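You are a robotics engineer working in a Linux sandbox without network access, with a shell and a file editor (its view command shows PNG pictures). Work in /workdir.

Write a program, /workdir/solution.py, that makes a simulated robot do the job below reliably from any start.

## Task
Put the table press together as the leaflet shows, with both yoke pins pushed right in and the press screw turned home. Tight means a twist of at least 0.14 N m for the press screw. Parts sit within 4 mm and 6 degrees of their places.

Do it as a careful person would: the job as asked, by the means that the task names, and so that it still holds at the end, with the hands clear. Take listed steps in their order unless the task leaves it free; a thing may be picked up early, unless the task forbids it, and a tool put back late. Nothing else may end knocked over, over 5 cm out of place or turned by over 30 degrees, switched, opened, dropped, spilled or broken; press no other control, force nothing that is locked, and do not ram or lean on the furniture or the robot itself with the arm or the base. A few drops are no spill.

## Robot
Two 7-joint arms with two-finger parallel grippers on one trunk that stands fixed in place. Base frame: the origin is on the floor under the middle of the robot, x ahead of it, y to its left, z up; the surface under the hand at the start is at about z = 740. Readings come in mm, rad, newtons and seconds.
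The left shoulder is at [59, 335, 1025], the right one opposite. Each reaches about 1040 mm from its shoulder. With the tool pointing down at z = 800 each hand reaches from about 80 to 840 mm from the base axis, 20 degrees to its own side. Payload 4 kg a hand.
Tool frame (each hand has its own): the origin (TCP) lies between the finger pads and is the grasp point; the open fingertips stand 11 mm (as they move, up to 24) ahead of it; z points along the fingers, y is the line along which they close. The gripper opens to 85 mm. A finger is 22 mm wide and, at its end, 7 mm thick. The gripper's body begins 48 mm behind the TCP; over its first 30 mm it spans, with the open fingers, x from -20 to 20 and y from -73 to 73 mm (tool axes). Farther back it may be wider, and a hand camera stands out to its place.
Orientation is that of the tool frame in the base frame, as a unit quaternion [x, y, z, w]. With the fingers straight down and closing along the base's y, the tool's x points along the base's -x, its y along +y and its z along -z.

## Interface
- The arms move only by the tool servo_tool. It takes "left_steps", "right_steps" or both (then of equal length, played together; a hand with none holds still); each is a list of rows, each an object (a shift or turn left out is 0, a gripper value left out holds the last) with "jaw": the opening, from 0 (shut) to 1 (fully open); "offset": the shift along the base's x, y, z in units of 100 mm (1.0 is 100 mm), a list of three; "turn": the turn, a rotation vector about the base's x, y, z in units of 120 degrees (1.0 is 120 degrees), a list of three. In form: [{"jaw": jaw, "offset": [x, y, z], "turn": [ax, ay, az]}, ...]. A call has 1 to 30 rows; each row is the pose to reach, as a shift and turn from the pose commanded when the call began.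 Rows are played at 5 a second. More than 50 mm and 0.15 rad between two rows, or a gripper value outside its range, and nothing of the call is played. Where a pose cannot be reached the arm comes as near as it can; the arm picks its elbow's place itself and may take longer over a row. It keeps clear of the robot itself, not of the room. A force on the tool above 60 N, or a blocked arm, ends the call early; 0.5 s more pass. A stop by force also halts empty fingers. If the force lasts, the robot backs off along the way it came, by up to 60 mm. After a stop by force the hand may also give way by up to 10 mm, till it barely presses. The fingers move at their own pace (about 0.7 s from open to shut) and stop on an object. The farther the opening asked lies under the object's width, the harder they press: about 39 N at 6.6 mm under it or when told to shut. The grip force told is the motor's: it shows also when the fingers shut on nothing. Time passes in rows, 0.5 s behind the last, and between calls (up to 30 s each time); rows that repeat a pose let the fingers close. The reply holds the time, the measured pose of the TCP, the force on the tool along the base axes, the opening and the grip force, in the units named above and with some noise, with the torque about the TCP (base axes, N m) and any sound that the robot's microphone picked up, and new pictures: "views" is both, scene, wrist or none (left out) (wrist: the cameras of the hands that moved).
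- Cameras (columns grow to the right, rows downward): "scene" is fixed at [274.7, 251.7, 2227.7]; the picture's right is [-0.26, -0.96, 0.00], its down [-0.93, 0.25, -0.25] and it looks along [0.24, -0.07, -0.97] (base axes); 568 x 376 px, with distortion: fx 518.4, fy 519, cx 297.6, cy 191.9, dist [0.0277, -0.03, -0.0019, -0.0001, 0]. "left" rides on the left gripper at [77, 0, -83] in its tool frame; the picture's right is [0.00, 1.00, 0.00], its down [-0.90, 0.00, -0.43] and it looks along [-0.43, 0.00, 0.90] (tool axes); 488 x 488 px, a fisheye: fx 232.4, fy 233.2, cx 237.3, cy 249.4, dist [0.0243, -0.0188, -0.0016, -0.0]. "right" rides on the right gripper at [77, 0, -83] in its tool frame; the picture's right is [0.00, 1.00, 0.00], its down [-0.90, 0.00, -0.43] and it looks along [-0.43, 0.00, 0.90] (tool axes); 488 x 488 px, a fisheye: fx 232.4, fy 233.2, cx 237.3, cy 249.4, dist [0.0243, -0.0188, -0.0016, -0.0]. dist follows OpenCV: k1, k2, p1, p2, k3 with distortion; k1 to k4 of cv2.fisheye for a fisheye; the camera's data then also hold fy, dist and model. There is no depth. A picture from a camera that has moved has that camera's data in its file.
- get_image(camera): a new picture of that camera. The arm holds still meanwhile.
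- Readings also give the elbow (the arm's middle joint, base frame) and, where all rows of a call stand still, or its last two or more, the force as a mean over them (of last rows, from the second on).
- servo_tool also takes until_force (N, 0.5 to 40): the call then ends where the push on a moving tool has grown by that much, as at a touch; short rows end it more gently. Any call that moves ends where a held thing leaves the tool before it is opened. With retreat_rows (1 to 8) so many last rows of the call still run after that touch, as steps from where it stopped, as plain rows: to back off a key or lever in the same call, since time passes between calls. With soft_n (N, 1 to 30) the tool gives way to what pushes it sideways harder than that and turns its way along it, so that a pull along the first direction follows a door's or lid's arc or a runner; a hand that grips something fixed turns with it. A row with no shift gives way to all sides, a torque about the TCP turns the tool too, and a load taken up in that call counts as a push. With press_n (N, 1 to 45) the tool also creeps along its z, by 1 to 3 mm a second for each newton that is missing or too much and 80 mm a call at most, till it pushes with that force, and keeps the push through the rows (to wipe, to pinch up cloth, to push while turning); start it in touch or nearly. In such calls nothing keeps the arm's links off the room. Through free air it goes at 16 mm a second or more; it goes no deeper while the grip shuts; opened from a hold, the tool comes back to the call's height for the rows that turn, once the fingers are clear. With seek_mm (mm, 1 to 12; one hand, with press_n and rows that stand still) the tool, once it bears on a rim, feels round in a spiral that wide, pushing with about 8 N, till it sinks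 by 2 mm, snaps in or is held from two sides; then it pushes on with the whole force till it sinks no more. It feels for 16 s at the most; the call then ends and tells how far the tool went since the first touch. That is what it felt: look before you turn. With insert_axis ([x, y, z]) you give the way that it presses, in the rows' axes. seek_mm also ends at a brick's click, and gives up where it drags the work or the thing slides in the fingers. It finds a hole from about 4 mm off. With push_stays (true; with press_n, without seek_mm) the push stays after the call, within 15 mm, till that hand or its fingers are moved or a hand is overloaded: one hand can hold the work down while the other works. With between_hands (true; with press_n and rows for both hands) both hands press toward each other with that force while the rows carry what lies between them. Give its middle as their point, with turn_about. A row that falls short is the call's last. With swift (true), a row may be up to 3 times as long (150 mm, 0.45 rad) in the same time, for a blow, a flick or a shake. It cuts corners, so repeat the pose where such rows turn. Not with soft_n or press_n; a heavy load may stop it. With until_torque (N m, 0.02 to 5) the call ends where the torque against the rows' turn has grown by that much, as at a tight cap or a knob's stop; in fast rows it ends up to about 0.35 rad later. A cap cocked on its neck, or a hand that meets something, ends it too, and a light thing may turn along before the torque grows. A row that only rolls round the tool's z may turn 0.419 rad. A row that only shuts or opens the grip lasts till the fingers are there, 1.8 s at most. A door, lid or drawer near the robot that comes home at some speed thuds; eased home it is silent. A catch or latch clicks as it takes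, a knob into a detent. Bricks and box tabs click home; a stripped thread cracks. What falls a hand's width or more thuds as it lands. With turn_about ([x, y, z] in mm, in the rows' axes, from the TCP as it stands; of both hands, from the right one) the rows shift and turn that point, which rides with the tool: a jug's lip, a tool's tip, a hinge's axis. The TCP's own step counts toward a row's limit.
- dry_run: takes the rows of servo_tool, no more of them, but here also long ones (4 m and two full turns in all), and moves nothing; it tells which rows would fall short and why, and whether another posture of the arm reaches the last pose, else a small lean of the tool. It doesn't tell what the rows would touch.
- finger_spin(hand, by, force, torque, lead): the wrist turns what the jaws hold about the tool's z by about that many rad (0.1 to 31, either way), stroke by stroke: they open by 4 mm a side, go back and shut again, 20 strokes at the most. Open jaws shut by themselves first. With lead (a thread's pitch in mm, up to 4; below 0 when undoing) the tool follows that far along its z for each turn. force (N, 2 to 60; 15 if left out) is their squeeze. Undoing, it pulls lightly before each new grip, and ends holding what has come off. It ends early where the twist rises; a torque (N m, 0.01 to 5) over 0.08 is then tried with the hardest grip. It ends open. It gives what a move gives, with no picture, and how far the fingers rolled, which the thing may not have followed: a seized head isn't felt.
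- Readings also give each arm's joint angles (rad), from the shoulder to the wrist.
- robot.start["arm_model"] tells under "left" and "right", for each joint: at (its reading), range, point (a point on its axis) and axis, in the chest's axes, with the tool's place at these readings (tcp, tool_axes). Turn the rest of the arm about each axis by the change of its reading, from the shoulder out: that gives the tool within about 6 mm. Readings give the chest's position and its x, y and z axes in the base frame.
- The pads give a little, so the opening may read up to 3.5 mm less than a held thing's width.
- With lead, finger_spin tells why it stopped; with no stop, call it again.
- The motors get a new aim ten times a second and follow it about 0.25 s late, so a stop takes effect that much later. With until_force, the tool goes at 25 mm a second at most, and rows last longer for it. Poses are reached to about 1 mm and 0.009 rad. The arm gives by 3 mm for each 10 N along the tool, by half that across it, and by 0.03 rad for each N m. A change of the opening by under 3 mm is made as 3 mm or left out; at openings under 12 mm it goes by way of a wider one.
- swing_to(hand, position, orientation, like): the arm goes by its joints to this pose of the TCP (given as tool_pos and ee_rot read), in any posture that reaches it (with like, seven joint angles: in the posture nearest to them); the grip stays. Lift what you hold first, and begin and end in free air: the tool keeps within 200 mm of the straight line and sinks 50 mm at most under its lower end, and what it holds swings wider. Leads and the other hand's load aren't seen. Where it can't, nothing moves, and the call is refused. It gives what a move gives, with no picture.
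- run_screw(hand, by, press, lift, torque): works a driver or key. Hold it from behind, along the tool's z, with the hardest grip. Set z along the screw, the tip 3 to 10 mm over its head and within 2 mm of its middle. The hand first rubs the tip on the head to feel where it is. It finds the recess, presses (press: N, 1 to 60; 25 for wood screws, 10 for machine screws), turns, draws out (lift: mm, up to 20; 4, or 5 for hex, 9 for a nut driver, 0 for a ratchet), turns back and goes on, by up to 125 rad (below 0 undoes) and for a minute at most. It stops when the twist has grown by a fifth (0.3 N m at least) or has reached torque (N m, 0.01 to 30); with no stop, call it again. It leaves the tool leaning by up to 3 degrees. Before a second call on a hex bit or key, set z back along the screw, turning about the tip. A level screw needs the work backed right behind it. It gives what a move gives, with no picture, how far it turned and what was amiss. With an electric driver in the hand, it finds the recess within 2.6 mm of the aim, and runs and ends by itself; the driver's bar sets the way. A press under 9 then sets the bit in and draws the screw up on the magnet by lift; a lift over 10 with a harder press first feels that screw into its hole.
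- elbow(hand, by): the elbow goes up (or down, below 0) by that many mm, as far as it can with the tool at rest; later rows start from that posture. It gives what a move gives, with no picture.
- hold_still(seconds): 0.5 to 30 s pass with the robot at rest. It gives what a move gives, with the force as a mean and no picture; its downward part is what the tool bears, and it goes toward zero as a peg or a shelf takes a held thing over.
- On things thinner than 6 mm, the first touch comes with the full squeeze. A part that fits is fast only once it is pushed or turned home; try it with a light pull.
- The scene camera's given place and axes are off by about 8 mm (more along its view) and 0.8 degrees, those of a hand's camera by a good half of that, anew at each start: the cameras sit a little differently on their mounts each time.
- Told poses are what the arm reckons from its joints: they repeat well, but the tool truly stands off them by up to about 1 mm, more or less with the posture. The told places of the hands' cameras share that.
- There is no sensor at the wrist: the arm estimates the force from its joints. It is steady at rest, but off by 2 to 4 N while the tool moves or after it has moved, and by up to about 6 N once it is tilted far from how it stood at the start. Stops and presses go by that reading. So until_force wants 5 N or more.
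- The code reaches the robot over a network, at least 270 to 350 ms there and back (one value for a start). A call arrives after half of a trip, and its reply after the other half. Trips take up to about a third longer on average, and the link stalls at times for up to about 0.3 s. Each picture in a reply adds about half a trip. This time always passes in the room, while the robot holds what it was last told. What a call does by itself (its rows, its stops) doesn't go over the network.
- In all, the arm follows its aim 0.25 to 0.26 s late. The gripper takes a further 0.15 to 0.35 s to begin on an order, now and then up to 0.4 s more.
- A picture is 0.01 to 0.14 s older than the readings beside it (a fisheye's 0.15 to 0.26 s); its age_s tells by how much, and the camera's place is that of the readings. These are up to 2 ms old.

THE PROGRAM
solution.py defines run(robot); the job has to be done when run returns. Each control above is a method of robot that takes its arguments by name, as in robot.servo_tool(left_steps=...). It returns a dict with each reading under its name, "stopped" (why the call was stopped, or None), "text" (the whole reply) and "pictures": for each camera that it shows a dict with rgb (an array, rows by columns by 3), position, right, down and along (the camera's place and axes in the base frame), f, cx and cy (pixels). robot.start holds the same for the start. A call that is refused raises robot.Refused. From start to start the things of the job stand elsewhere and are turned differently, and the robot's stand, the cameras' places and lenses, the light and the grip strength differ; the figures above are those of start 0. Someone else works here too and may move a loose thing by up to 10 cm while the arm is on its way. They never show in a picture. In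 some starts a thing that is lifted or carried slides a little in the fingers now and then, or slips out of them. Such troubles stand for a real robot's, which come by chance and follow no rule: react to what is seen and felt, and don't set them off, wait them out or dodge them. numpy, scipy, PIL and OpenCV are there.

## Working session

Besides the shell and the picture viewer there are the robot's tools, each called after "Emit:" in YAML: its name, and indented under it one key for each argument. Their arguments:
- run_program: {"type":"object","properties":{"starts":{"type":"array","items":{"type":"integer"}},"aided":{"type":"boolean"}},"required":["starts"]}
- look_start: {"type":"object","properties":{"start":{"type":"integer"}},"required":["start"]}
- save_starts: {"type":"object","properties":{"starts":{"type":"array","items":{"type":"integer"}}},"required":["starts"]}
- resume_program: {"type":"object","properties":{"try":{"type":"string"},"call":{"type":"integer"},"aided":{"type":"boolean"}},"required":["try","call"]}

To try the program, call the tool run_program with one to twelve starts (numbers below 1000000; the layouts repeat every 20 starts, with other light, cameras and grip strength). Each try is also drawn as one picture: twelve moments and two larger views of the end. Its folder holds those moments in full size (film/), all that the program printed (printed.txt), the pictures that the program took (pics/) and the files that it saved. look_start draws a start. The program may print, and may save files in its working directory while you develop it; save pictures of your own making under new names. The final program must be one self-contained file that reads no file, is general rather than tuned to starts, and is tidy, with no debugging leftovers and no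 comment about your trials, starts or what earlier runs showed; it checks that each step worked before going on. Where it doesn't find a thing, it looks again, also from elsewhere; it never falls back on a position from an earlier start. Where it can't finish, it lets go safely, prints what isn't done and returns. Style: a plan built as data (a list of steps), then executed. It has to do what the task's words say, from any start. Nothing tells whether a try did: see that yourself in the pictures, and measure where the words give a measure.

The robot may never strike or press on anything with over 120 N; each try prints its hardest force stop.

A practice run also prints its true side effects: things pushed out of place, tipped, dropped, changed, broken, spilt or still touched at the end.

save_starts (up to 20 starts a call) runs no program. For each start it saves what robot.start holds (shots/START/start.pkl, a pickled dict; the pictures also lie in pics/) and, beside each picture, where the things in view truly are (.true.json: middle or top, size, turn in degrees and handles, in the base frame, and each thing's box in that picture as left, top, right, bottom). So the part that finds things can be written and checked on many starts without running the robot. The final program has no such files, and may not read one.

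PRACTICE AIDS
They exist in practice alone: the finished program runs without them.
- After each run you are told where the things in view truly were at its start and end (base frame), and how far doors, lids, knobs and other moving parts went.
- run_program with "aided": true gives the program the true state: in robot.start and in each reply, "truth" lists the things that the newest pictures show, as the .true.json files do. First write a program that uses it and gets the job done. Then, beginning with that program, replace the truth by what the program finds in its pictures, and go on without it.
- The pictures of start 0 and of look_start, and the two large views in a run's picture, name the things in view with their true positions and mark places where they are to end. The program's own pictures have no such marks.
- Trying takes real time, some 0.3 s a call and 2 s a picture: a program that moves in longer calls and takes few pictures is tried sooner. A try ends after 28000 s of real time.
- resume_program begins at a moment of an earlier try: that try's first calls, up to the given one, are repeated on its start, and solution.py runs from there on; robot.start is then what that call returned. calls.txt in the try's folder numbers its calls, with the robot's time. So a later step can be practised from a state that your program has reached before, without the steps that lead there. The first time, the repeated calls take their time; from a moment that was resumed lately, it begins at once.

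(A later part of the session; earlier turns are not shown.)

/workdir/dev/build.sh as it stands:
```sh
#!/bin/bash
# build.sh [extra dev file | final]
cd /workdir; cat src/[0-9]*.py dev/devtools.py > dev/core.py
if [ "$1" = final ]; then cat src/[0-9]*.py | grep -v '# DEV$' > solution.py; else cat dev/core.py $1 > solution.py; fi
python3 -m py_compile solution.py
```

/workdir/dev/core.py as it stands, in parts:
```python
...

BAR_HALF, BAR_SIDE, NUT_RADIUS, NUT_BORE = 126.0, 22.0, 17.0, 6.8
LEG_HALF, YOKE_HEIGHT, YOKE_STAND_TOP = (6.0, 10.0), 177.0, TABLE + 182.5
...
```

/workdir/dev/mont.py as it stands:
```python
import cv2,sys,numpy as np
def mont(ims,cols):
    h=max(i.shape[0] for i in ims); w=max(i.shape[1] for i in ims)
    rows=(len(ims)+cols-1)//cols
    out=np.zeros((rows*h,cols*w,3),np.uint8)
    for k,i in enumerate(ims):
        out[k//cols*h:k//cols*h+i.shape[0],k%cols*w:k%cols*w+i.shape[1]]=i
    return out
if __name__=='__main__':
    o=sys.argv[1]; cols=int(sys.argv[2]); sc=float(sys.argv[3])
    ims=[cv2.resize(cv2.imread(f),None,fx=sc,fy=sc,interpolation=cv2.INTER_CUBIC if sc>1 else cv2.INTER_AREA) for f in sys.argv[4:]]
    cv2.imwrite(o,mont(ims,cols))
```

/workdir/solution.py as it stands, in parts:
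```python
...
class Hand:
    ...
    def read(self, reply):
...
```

```bash
cd /workdir && cat src/65_stray.py src/70_bench.py
```

```text
# ---------------------------------------------------------------- parts that lie anyhow

VOXEL, HIGHEST_STRAY, UNSURE = 3.0, 200.0, 0.3


class Carving:
    """For each voxel over an area of the table, how well all pictures agree that it looks like a kind of part."""

    def __init__(self, views, area, cue, solids, lookalikes):
        layers = [level_grid(*area, z, VOXEL) for z in np.arange(TABLE + 1, TABLE + HIGHEST_STRAY, VOXEL)]
        self.voxels = np.array(layers, np.float32).transpose(2, 1, 0, 3)
        total, count = 0.0, 0
        for view in views:
            planes = np.dstack([cue(view.smooth * view.mount.balance), view.sight(solids, lookalikes)]).astype(np.float32)
            uv = view.project(self.voxels).astype(np.float32).reshape(len(self.voxels), -1, 2)
            value, sight = cv2.remap(planes, uv, None, cv2.INTER_LINEAR).reshape(*self.voxels.shape[:3], 2).T
            seen = np.linalg.norm(self.voxels - view.eye, axis=-1).T < sight + 2
            total, count = total + seen * np.log(value + 0.1), count + seen
        self.values = (np.exp((total + 0.7 * np.log(UNSURE + 0.1)) / (count + 0.7)) - 0.1).T.copy()
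        likely = np.flatnonzero(self.values > UNSURE / 2)
        points = self.voxels.reshape(-1, 3)[likely]
        for solid in solids:
            near = np.flatnonzero(((points > solid.bounds[0]) & (points < solid.bounds[1])).all(1))
            self.values.flat[likely[near[solid.distance(points[near]) < -2]]] = 0

    def covers(self, point):
        return ((self.voxels[0, 0, 0] < point) & (point < self.voxels[-1, -1, -1])).all()

    def at(self, points):
        index = np.rint((points - self.voxels[0, 0, 0]) / VOXEL).astype(int)
        inside = ((index >= 0) & (index < self.values.shape)).all(-1)
        return inside * self.values.take(np.ravel_multi_index(np.moveaxis(index, -1, 0), self.values.shape, "clip"))


def likely_poses(kind, carving, count=8):
    """Poses of a part that suit the carving, by hill climbing from many random ones."""
    random = np.random.default_rng(0)
    probes, weights = kind.probes[:, :3] - kind.middle, kind.probes[:, 3] / kind.probes[:, 3].clip(0).sum()

    def scores(middles, axes):
        return carving.at(middles[..., None, :] + probes @ axes.swapaxes(-1, -2)) @ weights

    def turns(vectors):
        return Rotation.from_rotvec(vectors.reshape(-1, 3), degrees=True).as_matrix().reshape(*vectors.shape, 3)

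    odds, many = (carving.values.ravel().astype(float) - UNSURE).clip(0) ** 4 + 1e-30, 120000
    axes = turns(random.uniform(0, 360, (many, 1)) * Z) @ turns(random.normal(0, 30, (many, 3)) * random.random((many, 1)))
    axes = axes @ random.choice(np.array(kind.rests)[:, :3, :3], many)
    middles = carving.voxels.reshape(-1, 3)[random.choice(len(odds), many, p=odds / odds.sum())]
    middles = middles - (axes @ random.choice(probes[weights > 0], many)[..., None])[..., 0]
    best = np.argsort(-scores(middles, axes))[:600]
    middles, axes, each = middles[best], axes[best], np.arange(len(best))
    for stride in np.geomspace(7, 0.7, 16):
        steps = random.normal(0, stride, (len(each), 14, 6)) * (np.arange(14) > 0)[:, None]
        middles = middles[:, None] + steps[..., :3]
        axes = turns(steps[..., 3:] * 50 / np.abs(probes).max()) @ axes[:, None]
        best = scores(middles, axes).argmax(1)
        middles, axes = middles[each, best], axes[each, best]
    found = []
    for k in np.argsort(-scores(middles, axes)):
        guess = pose(middles[k], axes[k]) @ shift(*-kind.middle)
        if len(found) < count and all(kind.distance(guess, other) > 7 for other in found):
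            found.append(guess)
    return found


def settled(kind, guess):
    """The poses near this one in which a part rests squarely on something level."""
    middle, found = apply(guess, kind.middle), []
    for rest in kind.rests:
        up = max(((guess @ like)[:3, :3] @ rest[2, :3] for like in kind.alike), key=lambda axis: axis[2])
        if angle_between(up, Z) < 60:
            upright = turn(unit(np.cross(up, Z)), angle_between(up, Z))
            found.append(shift(*middle) @ upright @ shift(*-middle) @ guess)
    return found


def find_strays(kind, views, area, solids, lookalikes, guesses):
    """Fits of a part in any pose among the known solids, the surest first. A level pose is the likelier one."""
    carving = Carving(views, area, kind.cue, solids, [solid.grown(3) for solid in lookalikes])

    def fitted(guess, tilt):
        for _ in range(2):
            fit = refit(views, kind, guess, (3, 3, 3, tilt, tilt, 6), solids, pose(apply(guess, kind.middle)),
                        reaches=(5, 3.5, 2.5, 1.5))
            guess = shift(z=max(0.0, TABLE - apply(fit.pose, kind.points)[:, 2].min())) @ fit.pose
        return fit.weight * (1 if tilt else 1.25), replace(fit, pose=guess)

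    fits = sorted((fitted(guess, 5) for guess in [*guesses, *likely_poses(kind, carving)]), key=lambda pair: -pair[0])
    fits += [fitted(guess, 0) for _, fit in fits[:4] for guess in settled(kind, fit.pose)]
    fits = [fit for _, fit in sorted(fits, key=lambda pair: -pair[0]) if carving.covers(apply(fit.pose, kind.middle))]
    trace("     stray", kind.name, *[f"{f.crisp:.2f}/{f.count} {apply(f.pose, kind.middle).round()}" for f in fits[:3]])  # DEV
    return fits


# ---------------------------------------------------------------- the bench

COUNTS = {STAVE: 12, YOKE: 1, HOOP: 1, PLATE: 1, PIN: 2, BLOCK: 1, SCREW: 1}
TABLE_AROUND_BASE = ((-185.0, 400.0), (-570.0, 590.0))
OFF_TABLE = [box(shift(*middle), 1000, 1000, BELOW_FLOOR - 1, BELOW_FLOOR) for middle in ((-1185, 0), (0, -1600), (0, 1600))]
LOW_THINGS = box(flat(600, 100, TABLE), 2000, 2000, 0, PLATE_HEIGHT)
UNSEEN = box(flat(600, 100, TABLE), 2000, 2000, 0, YOKE_STAND_TOP - TABLE)
LEAFLET = [box(shift(500, 300), 190, 330, BELOW_FLOOR, 90), box(shift(500, 300), 100, 330, BELOW_FLOOR, 200)]
TOURS = [[(-40, 230, 90), (220, 170, 90), (220, 440, 90), (-40, 440, 90)],
         [(60, 460, 150), (280, 330, 150), (250, 60, 150), (40, 200, 150), (-80, 100, 30)]]
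CLOSE_LOOKS = [(0, 190, 0), (0, 200, 25), (90, 180, 0), (180, 190, 0), (135, 230, 0), (45, 230, 0)]    # yaw, distance, tilt


class Bench:
    """The two hands and what is known of the table."""

    def __init__(self, robot):
        self.robot = robot
        self.hands = self.left, self.right = Hand(robot, "left"), Hand(robot, "right")
        self.base, self.press = None, []
        self.loose, self.fitted, self.fixtures = [], [], []
        self.filled = set()
        self.leads = []         # places near which a missing part may lie
        self.phantoms = []      # what looked like parts, but could not be felt
        self.tried = []         # each hand with the poses in which it has taken or put a part
        self.busy, self.yoke_seen = self.right, False

    def solids(self, without=None):
        """All that is known to stand on the table."""
        parts = [part for part in self.loose + self.fitted if part is not without]
        return self.press + self.fixtures + [solid for part in parts for solid in part.solids + part.fixture]

    def hurdles(self):
        """What the hands keep clear of. Until the tall yoke is found, it may stand anywhere."""
        return self.solids() + ([] if self.yoke_seen else [UNSEEN])

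    def sunk(self, part):
        """How deep a part sits in what holds it."""
        tops = [solid.bounds[1, 2] for solid in self.solids(part) + part.fixture if solid.distance(part.points).min() < 0]
        return max(0.0, max(tops, default=TABLE) - part.points[:, 2].min())

    def travel(self, hand, goal, opening=None):
        """A part is carried low; an empty hand keeps above things that may have been moved."""
        hand.travel(goal, self.hurdles() + [TABLE_TOP if hand.load else LOW_THINGS], opening)

    def park(self, hand):
        if gap(hand.pose, hand.rest)[0] > 10:
            self.travel(hand, hand.rest)

    def use(self, hand):
        """Makes room for this hand."""
        self.park(self.right if hand is self.left else self.left)
        self.busy = hand
        return hand

    def nearer(self, point):
        return min(self.hands, key=lambda hand: length((point - hand.chain.shoulder)[:2]))

    def views(self, hand, stations):
        """Pictures from those of these poses that the hand can take."""
        pictures = []
        for station in stations:
            while clearance(apply(station, hand.points()), self.hurdles()) < TRAVEL_MARGIN:
                station = hand.eased(shift(z=15) @ station)
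            if hand.posture(station) is not None:
                self.travel(self.use(hand), station)
                pictures.append(hand.look())
        return pictures

    def of_kind(self, kind):
        return [part for part in self.loose if part.kind is kind]

    def missing(self, kind):
        return COUNTS[kind] - sum(part.kind is kind for part in self.loose + self.fitted)

    def forget(self, part):
        self.loose.remove(part)
        self.fixtures += part.fixture

    def is_phantom(self, kind, place):
        return any(part.kind is kind and kind.distance(part.pose, place) < 5 for part in self.phantoms)

    def has_room_for(self, part):
        """Whether a part can be where it seems to be, given all else that is known."""
        others = [other for other in self.loose + self.fitted if {part.kind, other.kind} != {SCREW, BLOCK}]
        solids = self.press + [solid for other in others for solid in other.solids]
        if not part.fixture:
            solids += self.fixtures + [solid for other in others for solid in other.fixture]
        return clearance((part.points + part.middle) / 2, solids) > 0

    def on_table(self, area):
        table = np.array(TABLE_AROUND_BASE) + self.base[:2, 3:]
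        return np.clip(area, table[:, :1], table[:, 1:])

    def take_stock(self, views, area, kinds):
        """Notes anew which parts stand in an area of the table as they were laid out."""
        area = self.on_table(area)
        self.loose = [part for part in self.loose if part.kind not in kinds or
                      not ((area[:, 0] < part.middle[:2]) & (part.middle[:2] < area[:, 1])).all()]
        for kind in kinds:
            if views and self.missing(kind) > 0:
                for part in kind.find(views, area):
                    if self.missing(kind) > 0 and self.has_room_for(part) and not self.is_phantom(kind, part.pose):
                        self.loose.append(part)
                        trace("  found", kind.name, part.pose[:3, 3].round(), part.pose[:3, 2])  # DEV

    def stray_fits(self, kind, views, area, guesses=()):
        lookalikes = [solid for part in self.loose + self.fitted if part.kind.cue is kind.cue for solid in part.solids]
        lookalikes += [solid.moved(self.base) for solid in OFF_TABLE]
        fits = find_strays(kind, views, self.on_table(area), self.solids(), lookalikes, guesses) if views else []
        return [fit for fit in fits if not self.is_phantom(kind, fit.pose)]

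    def examine(self, suspect):
        """Notes a part that lies anyhow, if pictures from close by bear it out."""
        size = np.linalg.norm(suspect.points - suspect.middle, axis=1).max()
        TAG[0] = "examine " + suspect.kind.name  # DEV
        views = self.views_of(suspect.middle, 170 + size)
        for fit in self.stray_fits(suspect.kind, views, around(suspect.middle, size + 50), [suspect.pose])[:1]:
            if fit.crisp > 0.38 and fit.count > 55:
                self.loose.append(Part(suspect.kind, fit.pose))
                trace("  stray found", suspect.kind.name, self.loose[-1].middle.round(), fit.pose[:3, 2])  # DEV
                return True
        return False

    def seek_strays(self, kind, views, area):
        """Examines what may be a missing part in these pictures."""
        examined = []
        for fit in self.stray_fits(kind, views, area) if self.missing(kind) > 0 else []:
            suspect = Part(kind, fit.pose)
            if self.missing(kind) > 0 and fit.crisp > 0.2 and len(examined) < 3 and \
                    all(length(suspect.middle - other.middle) > 45 for other in examined):
                examined.append(suspect)
                self.examine(suspect)

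    def views_of(self, point, distance):
        """Pictures of one place from four sides."""
        hand = self.nearer(point)
        ahead = heading(hand.outward(point))
        return self.views(hand, [hand.viewpoint(point, ahead + hand.side * yaw, distance, off_axis=18)
                                 for yaw in (45, 125, 205, 285)])

    def tour(self, hand, stations):
        """Pictures of this hand's side of the table, and the area that they cover."""
        x, y = self.base[:2, 3]
        views = self.views(hand, [hand.viewpoint(np.array([x + dx, y + hand.side * dy, TABLE]), hand.side * yaw, 400,
                                                 off_axis=20) for dx, dy, yaw in stations])
        return views, (WORK_AREA[0], sorted((y - hand.side * 70, y + hand.side * 900)))

    def look_around(self, point, kinds):
        """Takes stock near one place. The last of these kinds is the one that is wanted."""
        views, area = self.views_of(point, 270), around(point, 170)
        self.take_stock(views, area, kinds)
        self.seek_strays(kinds[-1], views, area)

    def search(self, kind):
        """Follows up the leads to a missing part. If none of its kind is known then, looks over the whole table."""
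        while self.leads and self.missing(kind) > 0:
            point = np.array([*self.on_table(around(self.leads[0], 0))[:, 0], TABLE])
            TAG[0] = "lead " + kind.name  # DEV
            self.seek_strays(kind, self.views_of(point, 300), around(point, 200))
            self.leads.pop(0)
        self.leads = []
        for stations, hand in itertools.product(TOURS, self.hands):
            if not self.of_kind(kind):
                TAG[0] = "tour " + kind.name  # DEV
                views, area = self.tour(hand, stations)
                self.take_stock(views, area, [kind])
                self.seek_strays(kind, views, area)
        if not self.of_kind(kind):
            self.leads, self.phantoms = [part.middle for part in self.phantoms if part.kind is kind], []
            raise Failed(f"no {kind.name} is to be seen")


def around(point, reach):
    return point[:2, None] + [-reach, reach]


def find_base(bench):
    """Finds the press base, and by it the true places of both hand cameras."""
    for hand in bench.hands:
        hand.swing(hand.rest)
    near = None
    for hand in bench.hands:
        bench.use(hand)
        for x, y in ((480, 150), (650, 150), (480, -100), (480, 400)):
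            if near is None:
                views = bench.views(hand, [hand.viewpoint(np.array([x, y, FLOOR_TOP]), 0, 340, off_axis=20)])
                near = spot_base(views) if views else None
        if near is None:
            raise Failed("the press base is nowhere to be seen")
        bench.base = pose(near)
        # Pictures from well aside tell the camera's roll from the base's turn.
        views, base = bench.tour(hand, TOURS[0][:2])[0], None
        for k, (yaw, distance, tilt) in enumerate(CLOSE_LOOKS):
            station = hand.viewpoint(near, hand.side * yaw, distance, tilt * turn(Z, hand.side * yaw)[:2, 0])
            hand.travel(station, [TABLE_TOP] if k else [UNSEEN])
            views.append(hand.look())
            base = calibrate(views, near) if k >= 3 else None
            if base is not None:
                break
        if base is None:
            raise Failed(f"the {hand.name} camera does not make out the slots of the base")
        balance_white(views, base)
        hand.base = bench.base = base
        near = base[:3, 3]
    bench.press = [solid.moved(bench.base) for solid in BASE_SOLIDS + LEAFLET]


def survey(bench):
    for hand in (bench.right, bench.left):
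        bench.take_stock(*bench.tour(hand, TOURS[0]), list(COUNTS))
        bench.yoke_seen = bool(bench.of_kind(YOKE))
    bench.search(YOKE)
    bench.yoke_seen = True
```

```bash
cd /workdir && cat src/75_jobs.py
```

```text
# ---------------------------------------------------------------- choosing a grip

SPARE_TABLE = ((-90.0, 230.0), (-480.0, 480.0))     # about the base
SHUT = Hold(HERE, 0.0, 0.0, play=0.0)


@dataclass(eq=False)
class Seat:
    """Where a part is to go, in the frame of the press base."""
    home: np.ndarray
    turns: list                 # the turns of the part that suit as well
    way: np.ndarray             # the direction in which it goes in
    depth: float = 0.0          # from the mouth to home
    hover: float = 35.0         # how far before the mouth it is brought
    pitch: float = 1.5          # between the places that are tried at the mouth
    stretch: float = 1.0        # how much farther these reach along the finger pads than across them
    rounds: tuple = ((7, 0.0), (19, 0.7), (19, 0.9))    # how many are tried, after a look at the load with how much doubt
    push: float = 10.0          # N
    buttons: tuple = ()         # where a fingertip meets the part once it is right in

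    def out(self, base, distance):
        """The shift that draws a part so far out of home."""
        return shift(*(base[:3, :3] @ self.way * -distance))


@dataclass
class Job:
    part: Part
    seat: Seat
    hand: Hand
    hold: Hold
    take: np.ndarray            # the part's turn for picking it up, among its like ones
    put: np.ndarray             # and for putting it in
    cost: float

    @property
    def grip(self):
        return self.part.pose @ self.take @ self.hold.tool

    @property
    def home(self):
        return self.hand.base @ self.seat.home @ self.put

    @property
    def hover(self):
        return self.seat.out(self.hand.base, self.seat.depth + self.seat.hover) @ self.home

    def lined_up(self):
        """Whether the load has come in line with its seat."""
        away = apply(self.hand.pose @ self.hand.load.held, self.part.kind.middle) - apply(self.home, self.part.kind.middle)
        return length(np.cross(away, self.hand.base[:3, :3] @ self.seat.way)) < 20

    def workable(self, bench, joints):
        """Whether the arm can carry the part to its seat from these joint angles over the part."""
        points = np.vstack([hand_points(round(self.hold.width)), apply(inverse(self.hold.tool), self.part.kind.points)])
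        return self.hand.route(shift(z=50) @ self.grip, joints, self.hover @ self.hold.tool,
                               bench.solids(self.part) + [TABLE_TOP], points, TRAVEL_STEP) is not None


def backed_off(tool, share=1.0):
    """The pose from which open fingers come to a grip, and to which they leave it."""
    return tool @ shift(z=-50 * share)


def crest(solid, share):
    """The top of a solid over a point of its axis."""
    point = apply(solid.pose, share * solid.half[2] * Z)
    return point + 500 * (1 - solid.entry(point + 500 * Z, point[None])[0]) * Z


def effort(hand, hold, tools, solids, neighbours):
    """How awkward it is for an open hand to pass through these poses; infinite if it cannot.

    It keeps clear of the solids all the way. In the first pose, open or shut, it may come close to the neighbours.
    """
    if any(hand.chain.strain(tool) > 0 for tool in tools):
        return np.inf
    points, room = hand_points(round(hold.opening)), 10.0
    for tool in tools:
        room = clearance(apply(tool, points), solids, room)
        if room < 2.5:
            return np.inf
    if clearance(apply(tools[0], points), neighbours, 2.0) < 0.7 or \
            clearance(apply(tools[0], hand_points(round(hold.width))), neighbours, 2.0) < 0.5:
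        return np.inf
    lean = angle_between(tools[0][:3, 2], -Z)
    return hand.awkwardness(tools[0]) + 0.3 * lean + 0.004 * lean ** 2 + 60 / (room - 1.5)


class Planner:
    """Works out which hand can take a part where, and by what hold, while the table stays as it is."""

    def __init__(self, bench):
        self.bench = bench
        self.around, self.take, self.put = map(functools.cache, (self.surroundings, self.best_take, self.best_put))

    def surroundings(self, part):
        """What stands as high as a part or higher, and all that is around it."""
        solids = self.bench.solids(without=part)
        return [solid for solid in solids if solid.bounds[1, 2] >= part.middle[2]], solids + part.fixture + [TABLE_TOP]

    def staleness(self, hand, tool):
        """What has been tried before, and has not worked, is less likely to."""
        return 40 * sum(other is hand and np.less(gap(tool, tried), 15).all() for other, tried in self.bench.tried)

    def best_take(self, part, hand, hold):
        options, (tall, neighbours) = [(np.inf, 0)], self.around(part)
        for k, like in enumerate(part.kind.alike):
            tool = part.pose @ like @ hold.tool
            if angle_between(tool[:3, 2], -Z) < 56:
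                tools = [tool, backed_off(tool, 0.4), backed_off(tool)]
                options.append((effort(hand, hold, tools, part.solids + tall, neighbours) + self.staleness(hand, tool), k))
        return min(options)

    def best_put(self, seat, hand, hold):
        options, solids = [(np.inf, 0)], self.bench.solids()
        for k, like in enumerate(seat.turns):
            tool = hand.base @ seat.home @ like @ hold.tool
            if angle_between(tool[:3, 2], -Z) < (95 if seat.depth else 72):
                tools = [tool, backed_off(tool), *(seat.out(hand.base, d) @ tool for d in (seat.depth, seat.depth + seat.hover))]
                options.append((effort(hand, hold, tools, solids, [TABLE_TOP]) + self.staleness(hand, tool), k))
        return min(options)

    def choose(self, parts, seats, usable_holds):
        """Shares out the seats among the parts, each with a hand and a hold, and tells which to do first."""
        ways = [way for way in itertools.product(self.bench.hands, usable_holds)
                if any(self.take(part, *way)[0] < np.inf for part in parts)]
        if not ways or not seats:
            return None
        takes = np.array([[self.take(part, *way) for way in ways] for part in parts])
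        puts = np.array([[self.put(seat, *way) for way in ways] for seat in seats])
        takes[..., 0] += [[hold.cost + 0.02 * length((part.middle - hand.chain.shoulder)[:2]) for hand, hold in ways]
                          for part in parts]

        def urgency(choice):
            hand, hold = ways[choice[2]]
            return hold.cost >= 100, hand is self.bench.busy, parts[choice[0]].middle[0]

        while True:
            costs = takes[:, None, :, 0] + puts[None, :, :, 0]
            pairs = zip(*linear_sum_assignment(costs.min(-1).clip(None, 1e5)))
            choices = [(i, j, costs[i, j].argmin()) for i, j in pairs if costs[i, j].min() < np.inf]
            if not choices:
                return None
            i, j, k = max(choices, key=urgency)
            take, put = parts[i].kind.alike[int(takes[i, k, 1])], seats[j].turns[int(puts[j, k, 1])]
            job = Job(parts[i], seats[j], *ways[k], take, put, costs[i, j, k])
            joints = job.hand.posture(job.grip)
            if joints is None:
                takes[i, k, 0] = np.inf
            elif job.hand.posture(job.home @ job.hold.tool) is None or not job.workable(self.bench, joints):
                puts[j, k, 0] = np.inf
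            else:
                return job

    def resting_places(self, part, rests):
        """For each free spot of the table, the roomy and near ones first, the ways in which a part may lie there."""
        kind, base = part.kind, self.bench.base
        lyings = [rest @ shift(*-kind.middle) for rest in rests]
        lyings = [shift(z=TABLE - apply(lying, kind.points)[:, 2].min()) @ lying for lying in lyings]
        grid = level_grid(*(np.array(SPARE_TABLE) + base[:2, 3:]), TABLE + 5, 10.0)
        room = np.min([solid.distance(grid.reshape(-1, 3)) for solid in self.bench.solids(part)], 0).reshape(grid.shape[:2])
        room -= max(np.linalg.norm(apply(lying, kind.points)[:, :2], axis=1).max() for lying in lyings)
        way = np.linalg.norm(grid - base[:3, 3], axis=-1) + np.linalg.norm(grid - part.middle, axis=-1)
        for score, spot, _ in peaks([(0, np.where(room > 12, room.clip(None, 60) - 0.07 * way, -np.inf))], grid, 14, 100):
            if score > -np.inf:
                yield [Seat(inverse(base) @ shift(*spot[:2]) @ spin @ lying, kind.alike, -Z)
                       for spin in spins(45) for lying in lyings]

    def detours(self, part, seats, stops):
        """Jobs that set a part down so that it can go on to one of these seats, with so many stops on the table."""
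        kind = part.kind
        for places in self.resting_places(part, kind.rests[:1] if stops == 1 else kind.rests[1:3]):
            while job := self.choose([part], places, kind.holds + kind.rough_holds):
                places.remove(job.seat)
                lying = Part(kind, job.home)
                onward = self.choose([lying], seats, kind.holds) if stops == 1 else next(self.detours(lying, seats, 1), None)
                if onward:
                    yield replace(job, cost=job.cost + onward.cost)

    def job_for(self, parts, seats):
        """A job that brings one of these parts to a seat, or a step nearer; None if there is none."""
        job = self.choose(parts, seats, parts[0].kind.holds)
        for (stops, choice), part in itertools.product(((1, 8), (2, 2)), parts):
            if job is None and len(part.kind.rests) >= stops:
                job = min(itertools.islice(self.detours(part, seats, stops), choice), key=lambda way: way.cost, default=None)
        return job

    def next_job(self, kind, seats):
        """Parts that lie about come before those that still stand in their fixtures. None if no part can be taken."""
        for in_fixture in (False, True):
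            parts = [part for part in self.bench.of_kind(kind) if bool(part.fixture) == in_fixture]
            if job := parts and self.job_for(parts, seats):
                trace("JOB" if job.seat in seats else "DETOUR", kind.name, job.hand.name, "cost", round(job.cost), round(job.hold.cost), "w", job.hold.width, "take", where(job.grip), "put", where(job.home @ job.hold.tool))  # DEV
                return job
        return None

    def ways_out(self, part):
        """Level shifts that draw a part away from what stands by it, the best first."""
        brink = box(self.bench.base @ shift(x=-1150), 1000, 2000, BELOW_FLOOR, 0)
        solids = [solid for solid in self.bench.solids(part) if solid.distance(part.points).min() < 80] + [brink]

        def room(way):
            return np.min([solid.distance(part.points + way) for solid in solids], axis=0)

        least, ways = min(0.0, room(0).min()) - 1.5, []
        for spin in spins(10):
            for way in np.outer(range(5, 65, 5), spin[:3, 0]):
                if room(way).min() < least:
                    break
                finger_room = np.min([room(way + height * Z) for height in (0, 20, 40, 60)], axis=0).clip(None, 35).mean()
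                # Round parts follow the finger best along their length.
                ways.append((finger_room + 4 * abs(spin[:3, 0] @ part.pose[:3, 2]), way))
        return [way for _, way in sorted(ways, key=lambda pair: -pair[0]) if length(way) > 18]

    def drag_for(self, part):
        """A hand, its pose with the shut fingertips on a part, and the shift that frees the part; None if there is none."""
        beside = self.around(part)
        spots = [crest(solid, share) for solid in part.solids for share in (0, -0.5, 0.5)]
        spots = [spot for spot in spots if spot[2] > max(other[2] for other in spots) - 3]
        leans = [(0, 0), *(angle * spin[:2, 0] for spin in spins(60) for angle in (15, 30))]
        touches = []
        for hand, spot, yaw, lean, aside in itertools.product(self.bench.hands, spots, range(0, 360, 15), leans, (0, -4, 4)):
            tool = tool_pose(spot, yaw, lean) @ shift(0, aside, -fingertip(0))
            cost = effort(hand, SHUT, [tool, backed_off(tool)], *beside) + 2 * abs(aside) + self.staleness(hand, tool)
            if cost < np.inf:
                touches.append((cost, hand, tool))
        touches.sort(key=lambda touch: touch[0])
        for way, (_, hand, tool) in itertools.product(self.ways_out(part), touches[:80]):
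            end = shift(*way) @ tool
            if effort(hand, SHUT, [end, backed_off(end), shift(*way / 2) @ tool], *beside) < np.inf and \
                    hand.posture(tool) is not None:
                return hand, tool, way
        return None
```

```bash
cd /workdir && cat src/80_fit.py src/85_screw.py src/90_plan.py
```

```text
# ---------------------------------------------------------------- picking up and putting in

FEELING_STEP = 2.2              # mm a row
PROUD = 3.5                     # how far a part may stand out of its place under the fingertips
LONGEST_SLIDE = 10.0            # of a part between the fingers


@dataclass
class Load:
    """A part in the fingers."""
    kind: Kind
    held: np.ndarray            # its pose in the tool frame
    width: float
    hold: Hold
    origin: Part                # as it was picked up


def give_up_on(bench, part, reason, felt_for=True):
    """Forgets where a part was thought to be and looks for it afresh."""
    bench.forget(part)
    bench.phantoms += [part] if felt_for else []
    bench.look_around(part.middle, [part.kind])
    raise Failed(reason)


def drag_out(bench, part):
    """Lays the shut fingertips on a part that they cannot get around, and draws it into the open."""
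    plan = Planner(bench).drag_for(part)
    if not plan:
        give_up_on(bench, part, f"no hand can get at the {part.kind.name}")
    hand, touch, way = plan
    trace("DRAG", part.kind.name, hand.name, where(touch), way)  # DEV
    bench.tried.append((hand, touch))
    bench.travel(bench.use(hand), backed_off(touch), 0)
    felt = hand.move(backed_off(touch, 0.3), touch, shift(z=-6) @ touch, step=FEELING_STEP, until_force=5)
    felt = felt and gap(hand.pose, touch)[0] < 8
    trace("  touch", felt, hand.at - touch[:3, 3])  # DEV
    if felt:
        hand.play(straight_path(hand.pose, shift(*way) @ hand.pose, 3), press_n=7)
    hand.move(backed_off(hand.pose), step=12)
    if not felt:
        give_up_on(bench, part, f"the {part.kind.name} is not felt where it was seen")
    bench.forget(part)
    if not bench.examine(Part(part.kind, shift(*way) @ part.pose)):
        bench.leads.append(part.middle)


def pick_up(bench, job):
    hand, hold, part, kind = bench.use(job.hand), job.hold, job.part, job.part.kind
    TAG[0] = "pre " + kind.name  # DEV
    bench.travel(hand, backed_off(job.grip), hold.opening)
    if not job.workable(bench, hand.joints):
        hand.unwind(hand.pose, hand.points())
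        bench.travel(hand, backed_off(job.grip))
    fit = refit([hand.look()], kind, part.pose, (kind.leeway, kind.leeway, 0, 0, 0, 2), bench.solids(part) + part.fixture,
                pose(part.middle), reaches=(7, 4, 2.5, 1.5))
    note("pre", fit, part.pose)  # DEV
    if fit.share < 0.3:
        give_up_on(bench, part, f"the {kind.name} is not where it was", felt_for=False)
    origin = Part(kind, fit.pose @ job.take, part.fixture)
    tool = origin.pose @ hold.tool
    hand.move(backed_off(tool, 0.6), tool, step=12, until_force=10)
    trace("  at", (inverse(tool) @ hand.pose)[:3, 3], hand.force)  # DEV
    if gap(hand.pose, tool)[0] < 4:
        hand.set_opening(0)
    if abs(hand.opening - hold.width) > 3.5:
        width = hand.opening
        hand.set_opening(hold.opening)
        hand.move(backed_off(tool))
        give_up_on(bench, part, f"the fingers missed the {kind.name}: they stood {width} mm apart")
    bench.forget(part)
    drift = inverse(hand.pose) @ tool
    hand.load = Load(kind, shift(drift[0, 3], 0, drift[2, 3]) @ inverse(hold.tool), hand.opening, hold, origin)
    lift_out(bench, hand, origin)


def lift_out(bench, hand, part):
    """Draws a part out from under the pan of the base, if it lies there, and up out of what holds it."""
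    points = part.points - bench.base[:3, 3]
    under_pan = PAN_RADIUS + 6 - np.linalg.norm(points[points[:, 2] < PAN_UNDERSIDE, :2], axis=1).min(initial=np.inf)
    aside = max(0.0, under_pan) * unit(points.mean(0) * (1, 1, 0))
    steps = [4 * Z, aside + 5 * Z, aside + max(bench.sunk(part) + 8, 25) * Z]
    if hand.move(*(shift(*step) @ hand.pose for step in steps), step=6, until_force=25):
        let_go(hand)
        bench.leads.append(part.middle)
        raise Failed(f"the {part.kind.name} is stuck")


def look_at_load(hand, view, way, doubt):
    """Notes how a part sits in the fingers. The more doubt, the sooner it is taken to have slid or swivelled far."""
    load = hand.load
    pads, way = shift(z=fingertip(load.width) - 12), way @ view.tool[:3, :3]
    fits = []
    for slide, swivel in itertools.product((0, 4, 8), sorted(range(-20, 21, 5), key=abs)) if doubt else [(0, 0)]:
        axes = shift(*slide * (Z - way * way[2])) @ pads @ turn(Y, swivel)
        fit = refit([view], load.kind, axes @ inverse(pads) @ load.held, (2, 0.3, 1.5, 0.3, load.kind.swivel, 0.4),
                    axes=axes, carried=True, reaches=(7, 4, 2.5, 1.5))
        fits.append((fit.weight * (doubt if fits else 1), fit))
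    fit = max(fits, key=lambda pair: pair[0])[1]
    note("held", fit, load.held)  # DEV
    if fit.share > 0.45:
        load.held = fit.pose


def look_at_base(bench, hand, view):
    """The base as this picture shows it, which takes out the arm's small errors in this posture."""
    solids = [solid for part in bench.fitted + [Part(hand.load.kind, hand.pose @ hand.load.held)] for solid in part.solids]
    screens = [solid.grown(2).moved(inverse(hand.base)) for solid in solids]
    fit = fit_outline([view], lambda eye: unhidden(eye, FLOOR_OUTLINE, screens), hand.base, (2, 2, 2, 0.5, 0.5, 0.5), bright_red)
    note("base", fit, hand.base)  # DEV
    return fit.pose if fit.share > 0.4 and fit.count > 40 else hand.base


def spiral(pitch, count, stretch):
    """So many points of a honeycomb from its middle outward, so many times farther along x than along y."""
    points = [pitch * np.array([i + j / 2, j * 0.866]) for i, j in itertools.product(range(-6, 7), repeat=2)]
    return sorted(points, key=lambda p: (round(length(p / (stretch, 1)), 1), heading(p)))[:count]


def feel_in(hand, seat, home, count):
    """Tries at the mouth, here and there, till the part goes in. Returns whether it did.

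    A part that has slid in the fingers meets the rim early or late; depths count from where it was felt.
    """
    load, way = hand.load, hand.base[:3, :3] @ seat.way
    across = frame((0, 0, 0), np.cross(hand.pose[:3, 1], way) + 0.01 * (X + Y), way)[:3, :3]

    def tool_at(offset, depth):
        return shift(*(across @ (*offset, depth - seat.depth))) @ home @ inverse(load.held)

    def depth_now():
        return seat.depth + (hand.at - tool_at((0, 0), seat.depth)[:3, 3]) @ way

    def on_to(depth):
        return shift(*(way * (depth - depth_now()))) @ hand.pose

    rim = 0.0
    hand.move(tool_at((0, 0), -seat.hover), step=25)
    for offset in spiral(seat.pitch, count, seat.stretch):
        hand.move(tool_at(offset, min(rim - 4, -20)), step=25)
        hand.move(tool_at(offset, rim + 8), step=FEELING_STEP, until_force=6)
        first = depth_now()  # DEV
        if depth_now() < rim + 5:
            rim = depth_now() - 1.5
            trace(f"  peck {offset} {first:.1f}")  # DEV
        else:
            hand.move(on_to(rim + seat.depth + 4), step=3, until_force=seat.push, soft_n=3)
            trace(f"  peck {offset} {first:.1f} then {depth_now():.1f}/{seat.depth:.1f}", hand.force, (inverse(home) @ hand.pose @ hand.load.held)[:3, 3])  # DEV
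            if depth_now() > max(rim, -LONGEST_SLIDE) + seat.depth / 2 + 2:
                return True
        hand.move(on_to(min(rim - 4, -20)), step=8)
    hand.move(on_to(min(rim, 0) - seat.hover), step=10)
    load.held = shift(*(-rim * way @ hand.pose[:3, :3])) @ load.held
    return False


def let_go(hand):
    """Opens the fingers and draws them off. Returns the part where it was left."""
    load, hand.load = hand.load, None
    part = Part(load.kind, hand.pose @ load.held)
    hand.set_opening(load.hold.opening - 2)
    if hand.move(backed_off(hand.pose), step=15):
        raise Failed(f"the {hand.name} hand does not come clear of the {load.kind.name}")
    return part


def put_in(bench, job):
    hand, seat = job.hand, job.seat
    for count, doubt in seat.rounds:
        home = job.home
        TAG[0] = "held " + job.part.kind.name  # DEV
        bench.travel(hand, job.hover @ inverse(hand.load.held))
        view = hand.look()
        trace('  hover', hand.force, hand.reply[hand.name + '_grasp_force'], hand.opening, hand.joints)  # DEV
        if doubt is not None:
            look_at_load(hand, view, hand.base[:3, :3] @ seat.way, doubt)
        if job.part.kind is STAVE:
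            home[:2, 3] = apply(look_at_base(bench, hand, view), seat.home[:3, 3] * (1, 1, 0))[:2]
        if feel_in(hand, seat, home, count):
            return
    raise Failed(f"the {job.part.kind.name} does not go into its place")


def put_down(bench, hand, goal):
    """Sets a load down, on the table or in what held it before, and notes how it lies."""
    seat = Seat(inverse(hand.base) @ goal.pose, [HERE], -Z, bench.sunk(goal), push=8.0)
    bench.travel(hand, seat.out(hand.base, seat.depth + seat.hover) @ goal.pose @ inverse(hand.load.held))
    if seat.depth < 15 or not feel_in(hand, seat, goal.pose, 19):
        hand.move(shift(z=-5) @ goal.pose @ inverse(hand.load.held), step=FEELING_STEP, until_force=6)
    trace("  down", (inverse(goal.pose) @ hand.pose @ hand.load.held)[:3, 3], hand.force)  # DEV
    part = let_go(hand)
    if not bench.examine(part):
        bench.leads.append(part.middle)


def press(hand, button, way):
    """Pushes with the shut fingertips where a part should be. Returns how far it stands out; below -4 if it is not there."""
    axes = hand.eased(pose(button - fingertip(0) * hand.pose[:3, 2], hand.pose[:3, :3]))[:3, :3]
    corners = lattice((-11, 11), (-7, 7), (fingertip(0),))[:, :3] @ axes.T
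    touch = pose(button - corners[corners @ way > (corners @ way).max() - 1.5].mean(0), axes)
    ready = shift(*(-25 * way)) @ touch
    hand.move(backed_off(ready, 0.5), opening=0, rest=1)
    if not hand.move(ready, step=5, until_force=12):
        hand.move(shift(*(5 * way)) @ touch, step=3, rest=2, until_force=40)
    proud = (touch[:3, 3] - hand.at) @ way
    trace(f"  press {proud:.1f}", hand.force)  # DEV
    hand.ease_off()
    hand.move(ready, backed_off(ready, 0.5), step=15)
    return proud


def press_home(bench, job):
    """Pushes a part right in, and feels that it is there and no longer stands out."""
    hand, seat = job.hand, job.seat
    for button in seat.buttons:
        proud = press(hand, apply(hand.base, button), hand.base[:3, :3] @ seat.way)
        if abs(proud) > PROUD:
            bench.leads.append(apply(job.home, job.part.kind.middle))
            raise Failed(f"the {job.part.kind.name} is felt {proud:.1f} mm off its place")


def fit_part(bench, kind, seats):
    """Brings one part of this kind into one of these seats, by way of the table if no single grip will do."""
    seats = [seat for seat in seats if seat not in bench.filled]
    for _ in range(5):
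        bench.search(kind)
        job = Planner(bench).next_job(kind, seats)
        if not job:
            drag_out(bench, bench.of_kind(kind)[0])
            continue
        bench.tried += [(job.hand, job.grip), (job.hand, job.home @ job.hold.tool)]
        pick_up(bench, job)
        if job.seat not in seats:
            put_down(bench, job.hand, Part(kind, job.home))
            continue
        try:
            put_in(bench, job)
        except Slipped as slip:
            if not job.lined_up():
                raise
            print(f"{slip}: feeling whether it fell into its place")
            trace("SLIP AT SEAT", kind.name, where(job.hand.pose))  # DEV
        let_go(job.hand)
        press_home(bench, job)
        bench.fitted.append(Part(kind, job.home))
        bench.filled.add(job.seat)
        return
    raise Failed(f"the {kind.name} does not come to lie so that it can be put in")


# ---------------------------------------------------------------- turning the screw

NUT_TOP = TABLE + 207.0
SCREW_TOP = NUT_TOP + SCREW_LENGTH - SHAFT_LENGTH       # once it is home
THREAD_LENGTH = 9.0
TIGHT = 0.3                     # N m, twice what is asked for


def look_for_screw(bench):
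    """Looks closely at the screw, which is hard to tell from afar."""
    bench.search(SCREW)
    TAG[0] = "around screw"  # DEV
    screw = bench.of_kind(SCREW)[0]
    bench.look_around(screw.middle, [BLOCK, SCREW] if bench.missing(BLOCK) or screw.pose[2, 2] > 0.9 else [SCREW])
    bench.search(SCREW)


def twist(hand):
    hand.call("hold_still", seconds=1.0)
    return hand.moment[2]


def spin(hand, centre, angle, step=ROW_TURN - 0.5, **options):
    """Turns the upright hand about a point, clockwise as seen from above."""
    yaw = yaw_and_lean(hand.pose)[0]
    angles = np.linspace(0, angle, int(np.ceil(abs(angle) / step)) + 1)[1:]
    return hand.play([tool_pose(centre, yaw - a) for a in angles], **options)


def grip_hub(hand, centre):
    """Shuts the fingers on the hub, with the tommy bar between them."""
    for _ in range(3):
        hand.set_opening(0)
        if abs(hand.opening - 2 * HUB_RADIUS) < 3:
            return
        trace("  grip", hand.opening)  # DEV
        hand.set_opening(FULL_OPENING)
        spin(hand, centre, -70 if hand.side * hand.joints[6] > -0.7 else 70)
    raise Failed("the fingers find no hold on the screw")


def tighten(hand, centre):
    """Turns on slowly till the twist is high, and lets go. Returns the twist that the screw bore."""
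    if twist(hand) < 2 * TIGHT:
        if not spin(hand, centre, 50, 2, until_torque=TIGHT + 0.2):
            trace("    tighten free")  # DEV
            return 0.0
        spin(hand, centre, 2, 1)
    borne = twist(hand)
    hand.set_opening(FULL_OPENING)
    free = twist(hand)
    trace(f"    tighten {where(hand.pose)} {borne:.2f} open {free:.2f}")  # DEV
    return borne - free


def turn_till_tight(hand, centre):
    """Turns the screw by its hub, a quarter turn at a time. Returns whether it came tight."""
    for _ in range(45):
        if hand.side * hand.joints[6] > 0.4:
            hand.set_opening(FULL_OPENING)
            spin(hand, centre, -180)
        if hand.opening > 3 * HUB_RADIUS:
            grip_hub(hand, centre)
        stopped = spin(hand, (*centre[:2], hand.at[2]), 90, press_n=6, until_torque=TIGHT)
        trace(f"  stroke {hand.opening} {where(hand.pose)} now {hand.moment[2]:.2f}", hand.force, hand.joints[6], str(stopped)[:20])  # DEV
        if (stopped or hand.opening > 2 * HUB_RADIUS + 2) and tighten(hand, (*centre[:2], hand.at[2])) > TIGHT:
            return True
    return False


def turn_home(bench):
    """Turns the screw till it is tight, and feels that its hub is down on the nut."""
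    screw = bench.fitted[-1]
    hand = bench.use(bench.nearer(screw.middle))
    top = np.array([*hand.base[:2, 3], SCREW_TOP])
    wound_back = heading(hand.outward(top)) + hand.side * 165 + 45
    TAG[0] = "turn"  # DEV
    bench.travel(hand, tool_pose(top + 60 * Z, wound_back + wrap(heading(screw.pose[:3, 0]) - wound_back, 180)), FULL_OPENING)
    try:
        hand.move(shift(z=-56) @ hand.pose, step=12, until_force=10)
        tight = turn_till_tight(hand, top + 4 * Z)
    finally:
        hand.set_opening(FULL_OPENING)
        hand.move(raised(hand.pose, SCREW_TOP + 65), step=15)
    if not tight:
        raise Failed("the screw does not come tight")
    proud = press(hand, top, -Z)
    if abs(proud) > PROUD:
        raise Failed(f"the screw is felt {proud:.1f} mm off its place")


# ---------------------------------------------------------------- the plan

def upright(height):
    return shift(z=height - FLOOR_TOP)


SLOT_DEPTH, PIN_HOLE = 21.6, TABLE + 46.0
STAVE_TOP = FLOOR_TOP - SLOT_DEPTH + STAVE_LENGTH
HOOP_TOP = STAVE_TOP + 3.3

SLOTS = [Seat(spin @ shift(y=SLOT_RADIUS) @ upright(STAVE_TOP), spins(180), -Z, SLOT_DEPTH, hover=90, pitch=1.4,
              stretch=2.0, rounds=((13, None), (23, None), (19, 0.9)),
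              buttons=[apply(spin @ upright(STAVE_TOP), SLOT_RADIUS * Y)]) for spin in spins(30)]
ON_STAVES = [Seat(upright(HOOP_TOP), spins(30), -Z, 16, hover=30, pitch=3.0,
                  buttons=[apply(upright(HOOP_TOP), side * HOOP_MIDDLE * Y) for side in (1, -1)])]
ON_FLOOR = [Seat(HERE, spins(15), -Z, HOOP_TOP - FLOOR_TOP, hover=25, pitch=2.5, buttons=[PLATE_HEIGHT * Z])]
SOCKETS = [Seat(upright(NUT_TOP), spins(180), -Z, SOCKET_TOP + YOKE_HEIGHT - NUT_TOP, hover=25, pitch=1.8, push=12,
                buttons=[apply(upright(NUT_TOP), 30 * Y)])]
PIN_HOLES = [Seat(upright(PIN_HOLE) @ frame((-SOCKET_HALF[0], side * SOCKET_Y, 0), Z, X), spins(10), X, PIN_LENGTH,
                  hover=20, pitch=1.3, push=15, rounds=((7, 0.35), (19, 0.7), (19, 0.9)),
                  buttons=[apply(upright(PIN_HOLE - 4), (-SOCKET_HALF[0] - HANDLE_LENGTH, side * SOCKET_Y, 0))])
             for side in (1, -1)]
NUT = [Seat(upright(NUT_TOP - 22), spins(15), -Z, 22, hover=25, pitch=1.3, stretch=2.0, push=8,
            buttons=[apply(upright(SCREW_TOP + THREAD_LENGTH), (0, 0, 0))])]


@dataclass
class Step:
    name: str
    action: Callable
    arguments: tuple = ()
    tries: int = 7


PLAN = [
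    Step("find the base", find_base, tries=2),
    Step("look over the table", survey, tries=2),
    *[Step(f"stand stave {n} in a slot", fit_part, (STAVE, SLOTS)) for n in range(1, 13)],
    Step("put the hoop over the staves", fit_part, (HOOP, ON_STAVES)),
    Step("put the pressing plate inside", fit_part, (PLATE, ON_FLOOR)),
    Step("stand the yoke in its sockets", fit_part, (YOKE, SOCKETS)),
    *[Step(f"push pin {n} right in", fit_part, (PIN, PIN_HOLES)) for n in (1, 2)],
    Step("look closely at the press screw", look_for_screw, tries=3),
    Step("put the press screw into the nut", fit_part, (SCREW, NUT)),
    Step("turn the press screw home", turn_home, tries=3),
]


def free_hands(bench):
    """Sets down what a hand still holds, or notes where it was lost."""
    for hand in bench.hands:
        try:
            if hand.load and hand.opening > hand.load.width - 5:
                put_down(bench, hand, hand.load.origin)
        except (Failed, bench.robot.Refused) as trouble:
            print(f"freeing the {hand.name} hand: {trouble}")
        if hand.load:
            load, hand.load = hand.load, None
            trace("SLIP", load.kind.name, where(hand.pose), "from", load.origin.middle)  # DEV
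            bench.leads += [apply(hand.pose @ load.held, load.kind.middle), bench.base[:3, 3]]
            hand.set_opening(load.hold.opening)


def carry_out(bench, step):
    for _ in range(step.tries):
        try:
            trace("STEP", step.name, round(bench.busy.reply["t"]), "call", CALLS[0]); checkpoint(bench, step)  # DEV
            step.action(bench, *step.arguments)
            return True
        except (Failed, bench.robot.Refused) as trouble:
            print(f"{step.name}: {trouble}")
            trace("TROUBLE", step.name, trouble)  # DEV
            free_hands(bench)
    return False


def run(robot):
    bench = Bench(robot)
    done = sum(1 for _ in itertools.takewhile(lambda step: carry_out(bench, step), PLAN))
    for hand in bench.hands:
        try:
            bench.park(hand)
        except (Failed, robot.Refused) as trouble:
            print(f"parking the {hand.name} hand: {trouble}")
    print("not done: " + "; ".join(step.name for step in PLAN[done:]) if PLAN[done:] else "the press is assembled")
```

```bash
cd /workdir && dev/build.sh final && wc solution.py && grep -n "trace\|TAG\|note(\|checkpoint\|where(\|DEV\|CALLS" solution.py | grep -v "np.where"; python3 -m pyflakes solution.py 2>&1 | head; python3 - <<'E'
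import ast,re
s=open('/workdir/solution.py').read()
t=ast.parse(s)
names=set()
for n in t.body:
    if isinstance(n,(ast.FunctionDef,ast.ClassDef)): names.add(n.name)
    if isinstance(n,ast.ClassDef):
        for m in n.body:
            if isinstance(m,ast.FunctionDef): names.add(m.name)
    if isinstance(n,ast.Assign):
        for x in ast.walk(n):
            if isinstance(x,ast.Name) and isinstance(x.ctx,ast.Store): names.add(x.id)
    if isinstance(n,(ast.Import,ast.ImportFrom)):
        for a in n.names: names.add(a.asname or a.name)
for k in sorted(names):
    if len(re.findall(r'\b'+re.escape(k)+r'\b',s))<2: print('unused',k)
print(max(len(l) for l in s.splitlines()), sum(len(l)>125 for l in s.splitlines()))
E
cat dev/inject.py; cat dev/off.py | head -80
```

```text
  2396  13916 113016 solution.py
python3.13: No module named pyflakes
unused NUT_BORE
133 9


# ---- dev harness: let go of some parts in mid-carry, and go on after a step that fails
DROP_ODDS = {"stave": 1.0, "hoop": 0.5, "pressing plate": 0.4, "pin": 1.0, "press screw": 0.4}
_rng, _todo, _count = [None], {}, {}
_travel = Hand.travel
def _dropping(self, goal, solids, opening=None):
    if _rng[0] is None:
        r = _rng[0] = np.random.default_rng(int(abs(self.robot.start["left_tool_pos"][0] * 1000 + self.robot.start["pictures"]["left"]["f"] * 1000)))
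        for name, p in DROP_ODDS.items():
            if r.random() < p: _todo[name] = int(r.integers({"stave": 12, "pin": 2}.get(name, 1)))
        trace("DROPS", _todo)
    if self.load and not hasattr(self.load, "counted"):
        self.load.counted = True; name = self.load.kind.name
        _count[name] = _count.get(name, -1) + 1
        if _todo.get(name) == _count[name]:
            path = self.route(self.pose, self.joints, goal, solids, self.points(), CARRY_STEP)
            if path:
                self.play(path[:int(_rng[0].integers(1, len(path) + 1))])
                trace("INJECT", name, where(self.pose))
                self.set_opening(self.load.width + 14)
                self.set_opening(0)
    return _travel(self, goal, solids, opening)
Hand.travel = _dropping
_carry_out = carry_out
def carry_out(bench, step):
    ok = _carry_out(bench, step)
    if not ok:
        trace("GAVEUP", step.name); print("GAVE UP", step.name); bench.leads = []
        if step.arguments and step.arguments[0] is not YOKE and step.arguments[0] is not SCREW:
            COUNTS[step.arguments[0]] -= 1
            return True
    return ok
import sys; sys.path.insert(0,'/workdir/dev')
from core import *
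import core, pickle, time
from mont import mont
np.set_printoptions(suppress=True,precision=2,linewidth=200)
def save(f,im): cv2.imwrite(f,np.ascontiguousarray(np.clip(im,0,255).astype(np.uint8)[:,:,::-1]))
def oldlog(f,M=None):
    M=M or {'left':Mount(),'right':Mount()}; out=[]
    for e in pickle.load(open(f,'rb')):
        v=View(e['pic'],pose(e['p'],e['R']),e['w'],M[e['hand']]); v.name=e['name']; v.hand=e['hand']; out.append(v)
    return out,M
def draw(view,items,k=3,box=None,g=.8):
    "items: list of (pose, model or outline)"
    im=cv2.resize(255*(view.rgb/255)**g,None,fx=k,fy=k,interpolation=cv2.INTER_CUBIC).clip(0,255).astype(np.uint8); allp=[]
    for i,(p,m) in enumerate(items):
        o=m(apply(inverse(p),view.eye)) if callable(m) else m
        P=apply(p,o[:,:3]); uv=view.project(P); ok=view.shows(P); allp.append(uv)
        for q,s in zip(uv,ok): cv2.circle(im,tuple(int(round(16*((a+.5)*k-.5))) for a in q),20,[(0,255,0),(0,255,255),(255,255,0)][i%3] if s else (255,0,255),-1,cv2.LINE_AA,4)
    if box:
        c=np.vstack(allp); c=((c.min(0)+c.max(0))/2*k).astype(int); h=box*k//2; im=np.pad(im,((h,h),(h,h),(0,0))); c=np.clip(c,0,488*k-1); im=im[c[1]:c[1]+2*h,c[0]:c[0]+2*h]
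    return im
def load(run,tag=None):
    "views of a dev run, all with the final calibration"
    d=pickle.load(open(f'/workdir/runs/{run}/log.pkl','rb'))
    M={h:Mount(d['hands'][h]['offset'],d['hands'][h]['balance']) for h in d['hands']}; out=[]
    for i,e in enumerate(d['log']):
        if tag and tag not in e['tag']: continue
        v=View(dict(e['pic'],rgb=e['rgb']),e['tool'],e['w'],M[e['hand']]); v.i=i; v.name=e['tag']; v.hand=e['hand']; v.truth=e['truth']; v.t=e['t']; v.q=e['q']; out.append(v)
    return out,d['hands']
def sheet(vs,f,cols=5,k=.7):
    save(f,mont([cv2.resize(v.rgb,None,fx=k,fy=k,interpolation=cv2.INTER_AREA if k<1 else cv2.INTER_CUBIC).clip(0,255).astype(np.uint8) for v in vs],cols))
import glob, json
SURVEYS={int(d.split('start')[1])%20:d.split('/')[-1] for d in sorted(glob.glob('/workdir/runs/00[789]_*')) if 'start33' not in d}
def truth(layout,name):
    d=json.load(open(f'/workdir/shots/{layout%20}/pics/000_scene.true.json'))
    return [t for t in d['things'] if t['name']==name]
```

```bash
cd /workdir && sed -i 's/^BAR_HALF, BAR_SIDE, NUT_RADIUS, NUT_BORE = 126.0, 22.0, 17.0, 6.8/BAR_HALF, BAR_SIDE, NUT_RADIUS = 126.0, 22.0, 17.0/' src/60_parts.py && dev/build.sh final && grep -n NUT_BORE -r src dev/*.py | grep -v core.py; cp -r src bak/src_033; cp solution.py bak/solution_033.py
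```

```text
(no output)
```

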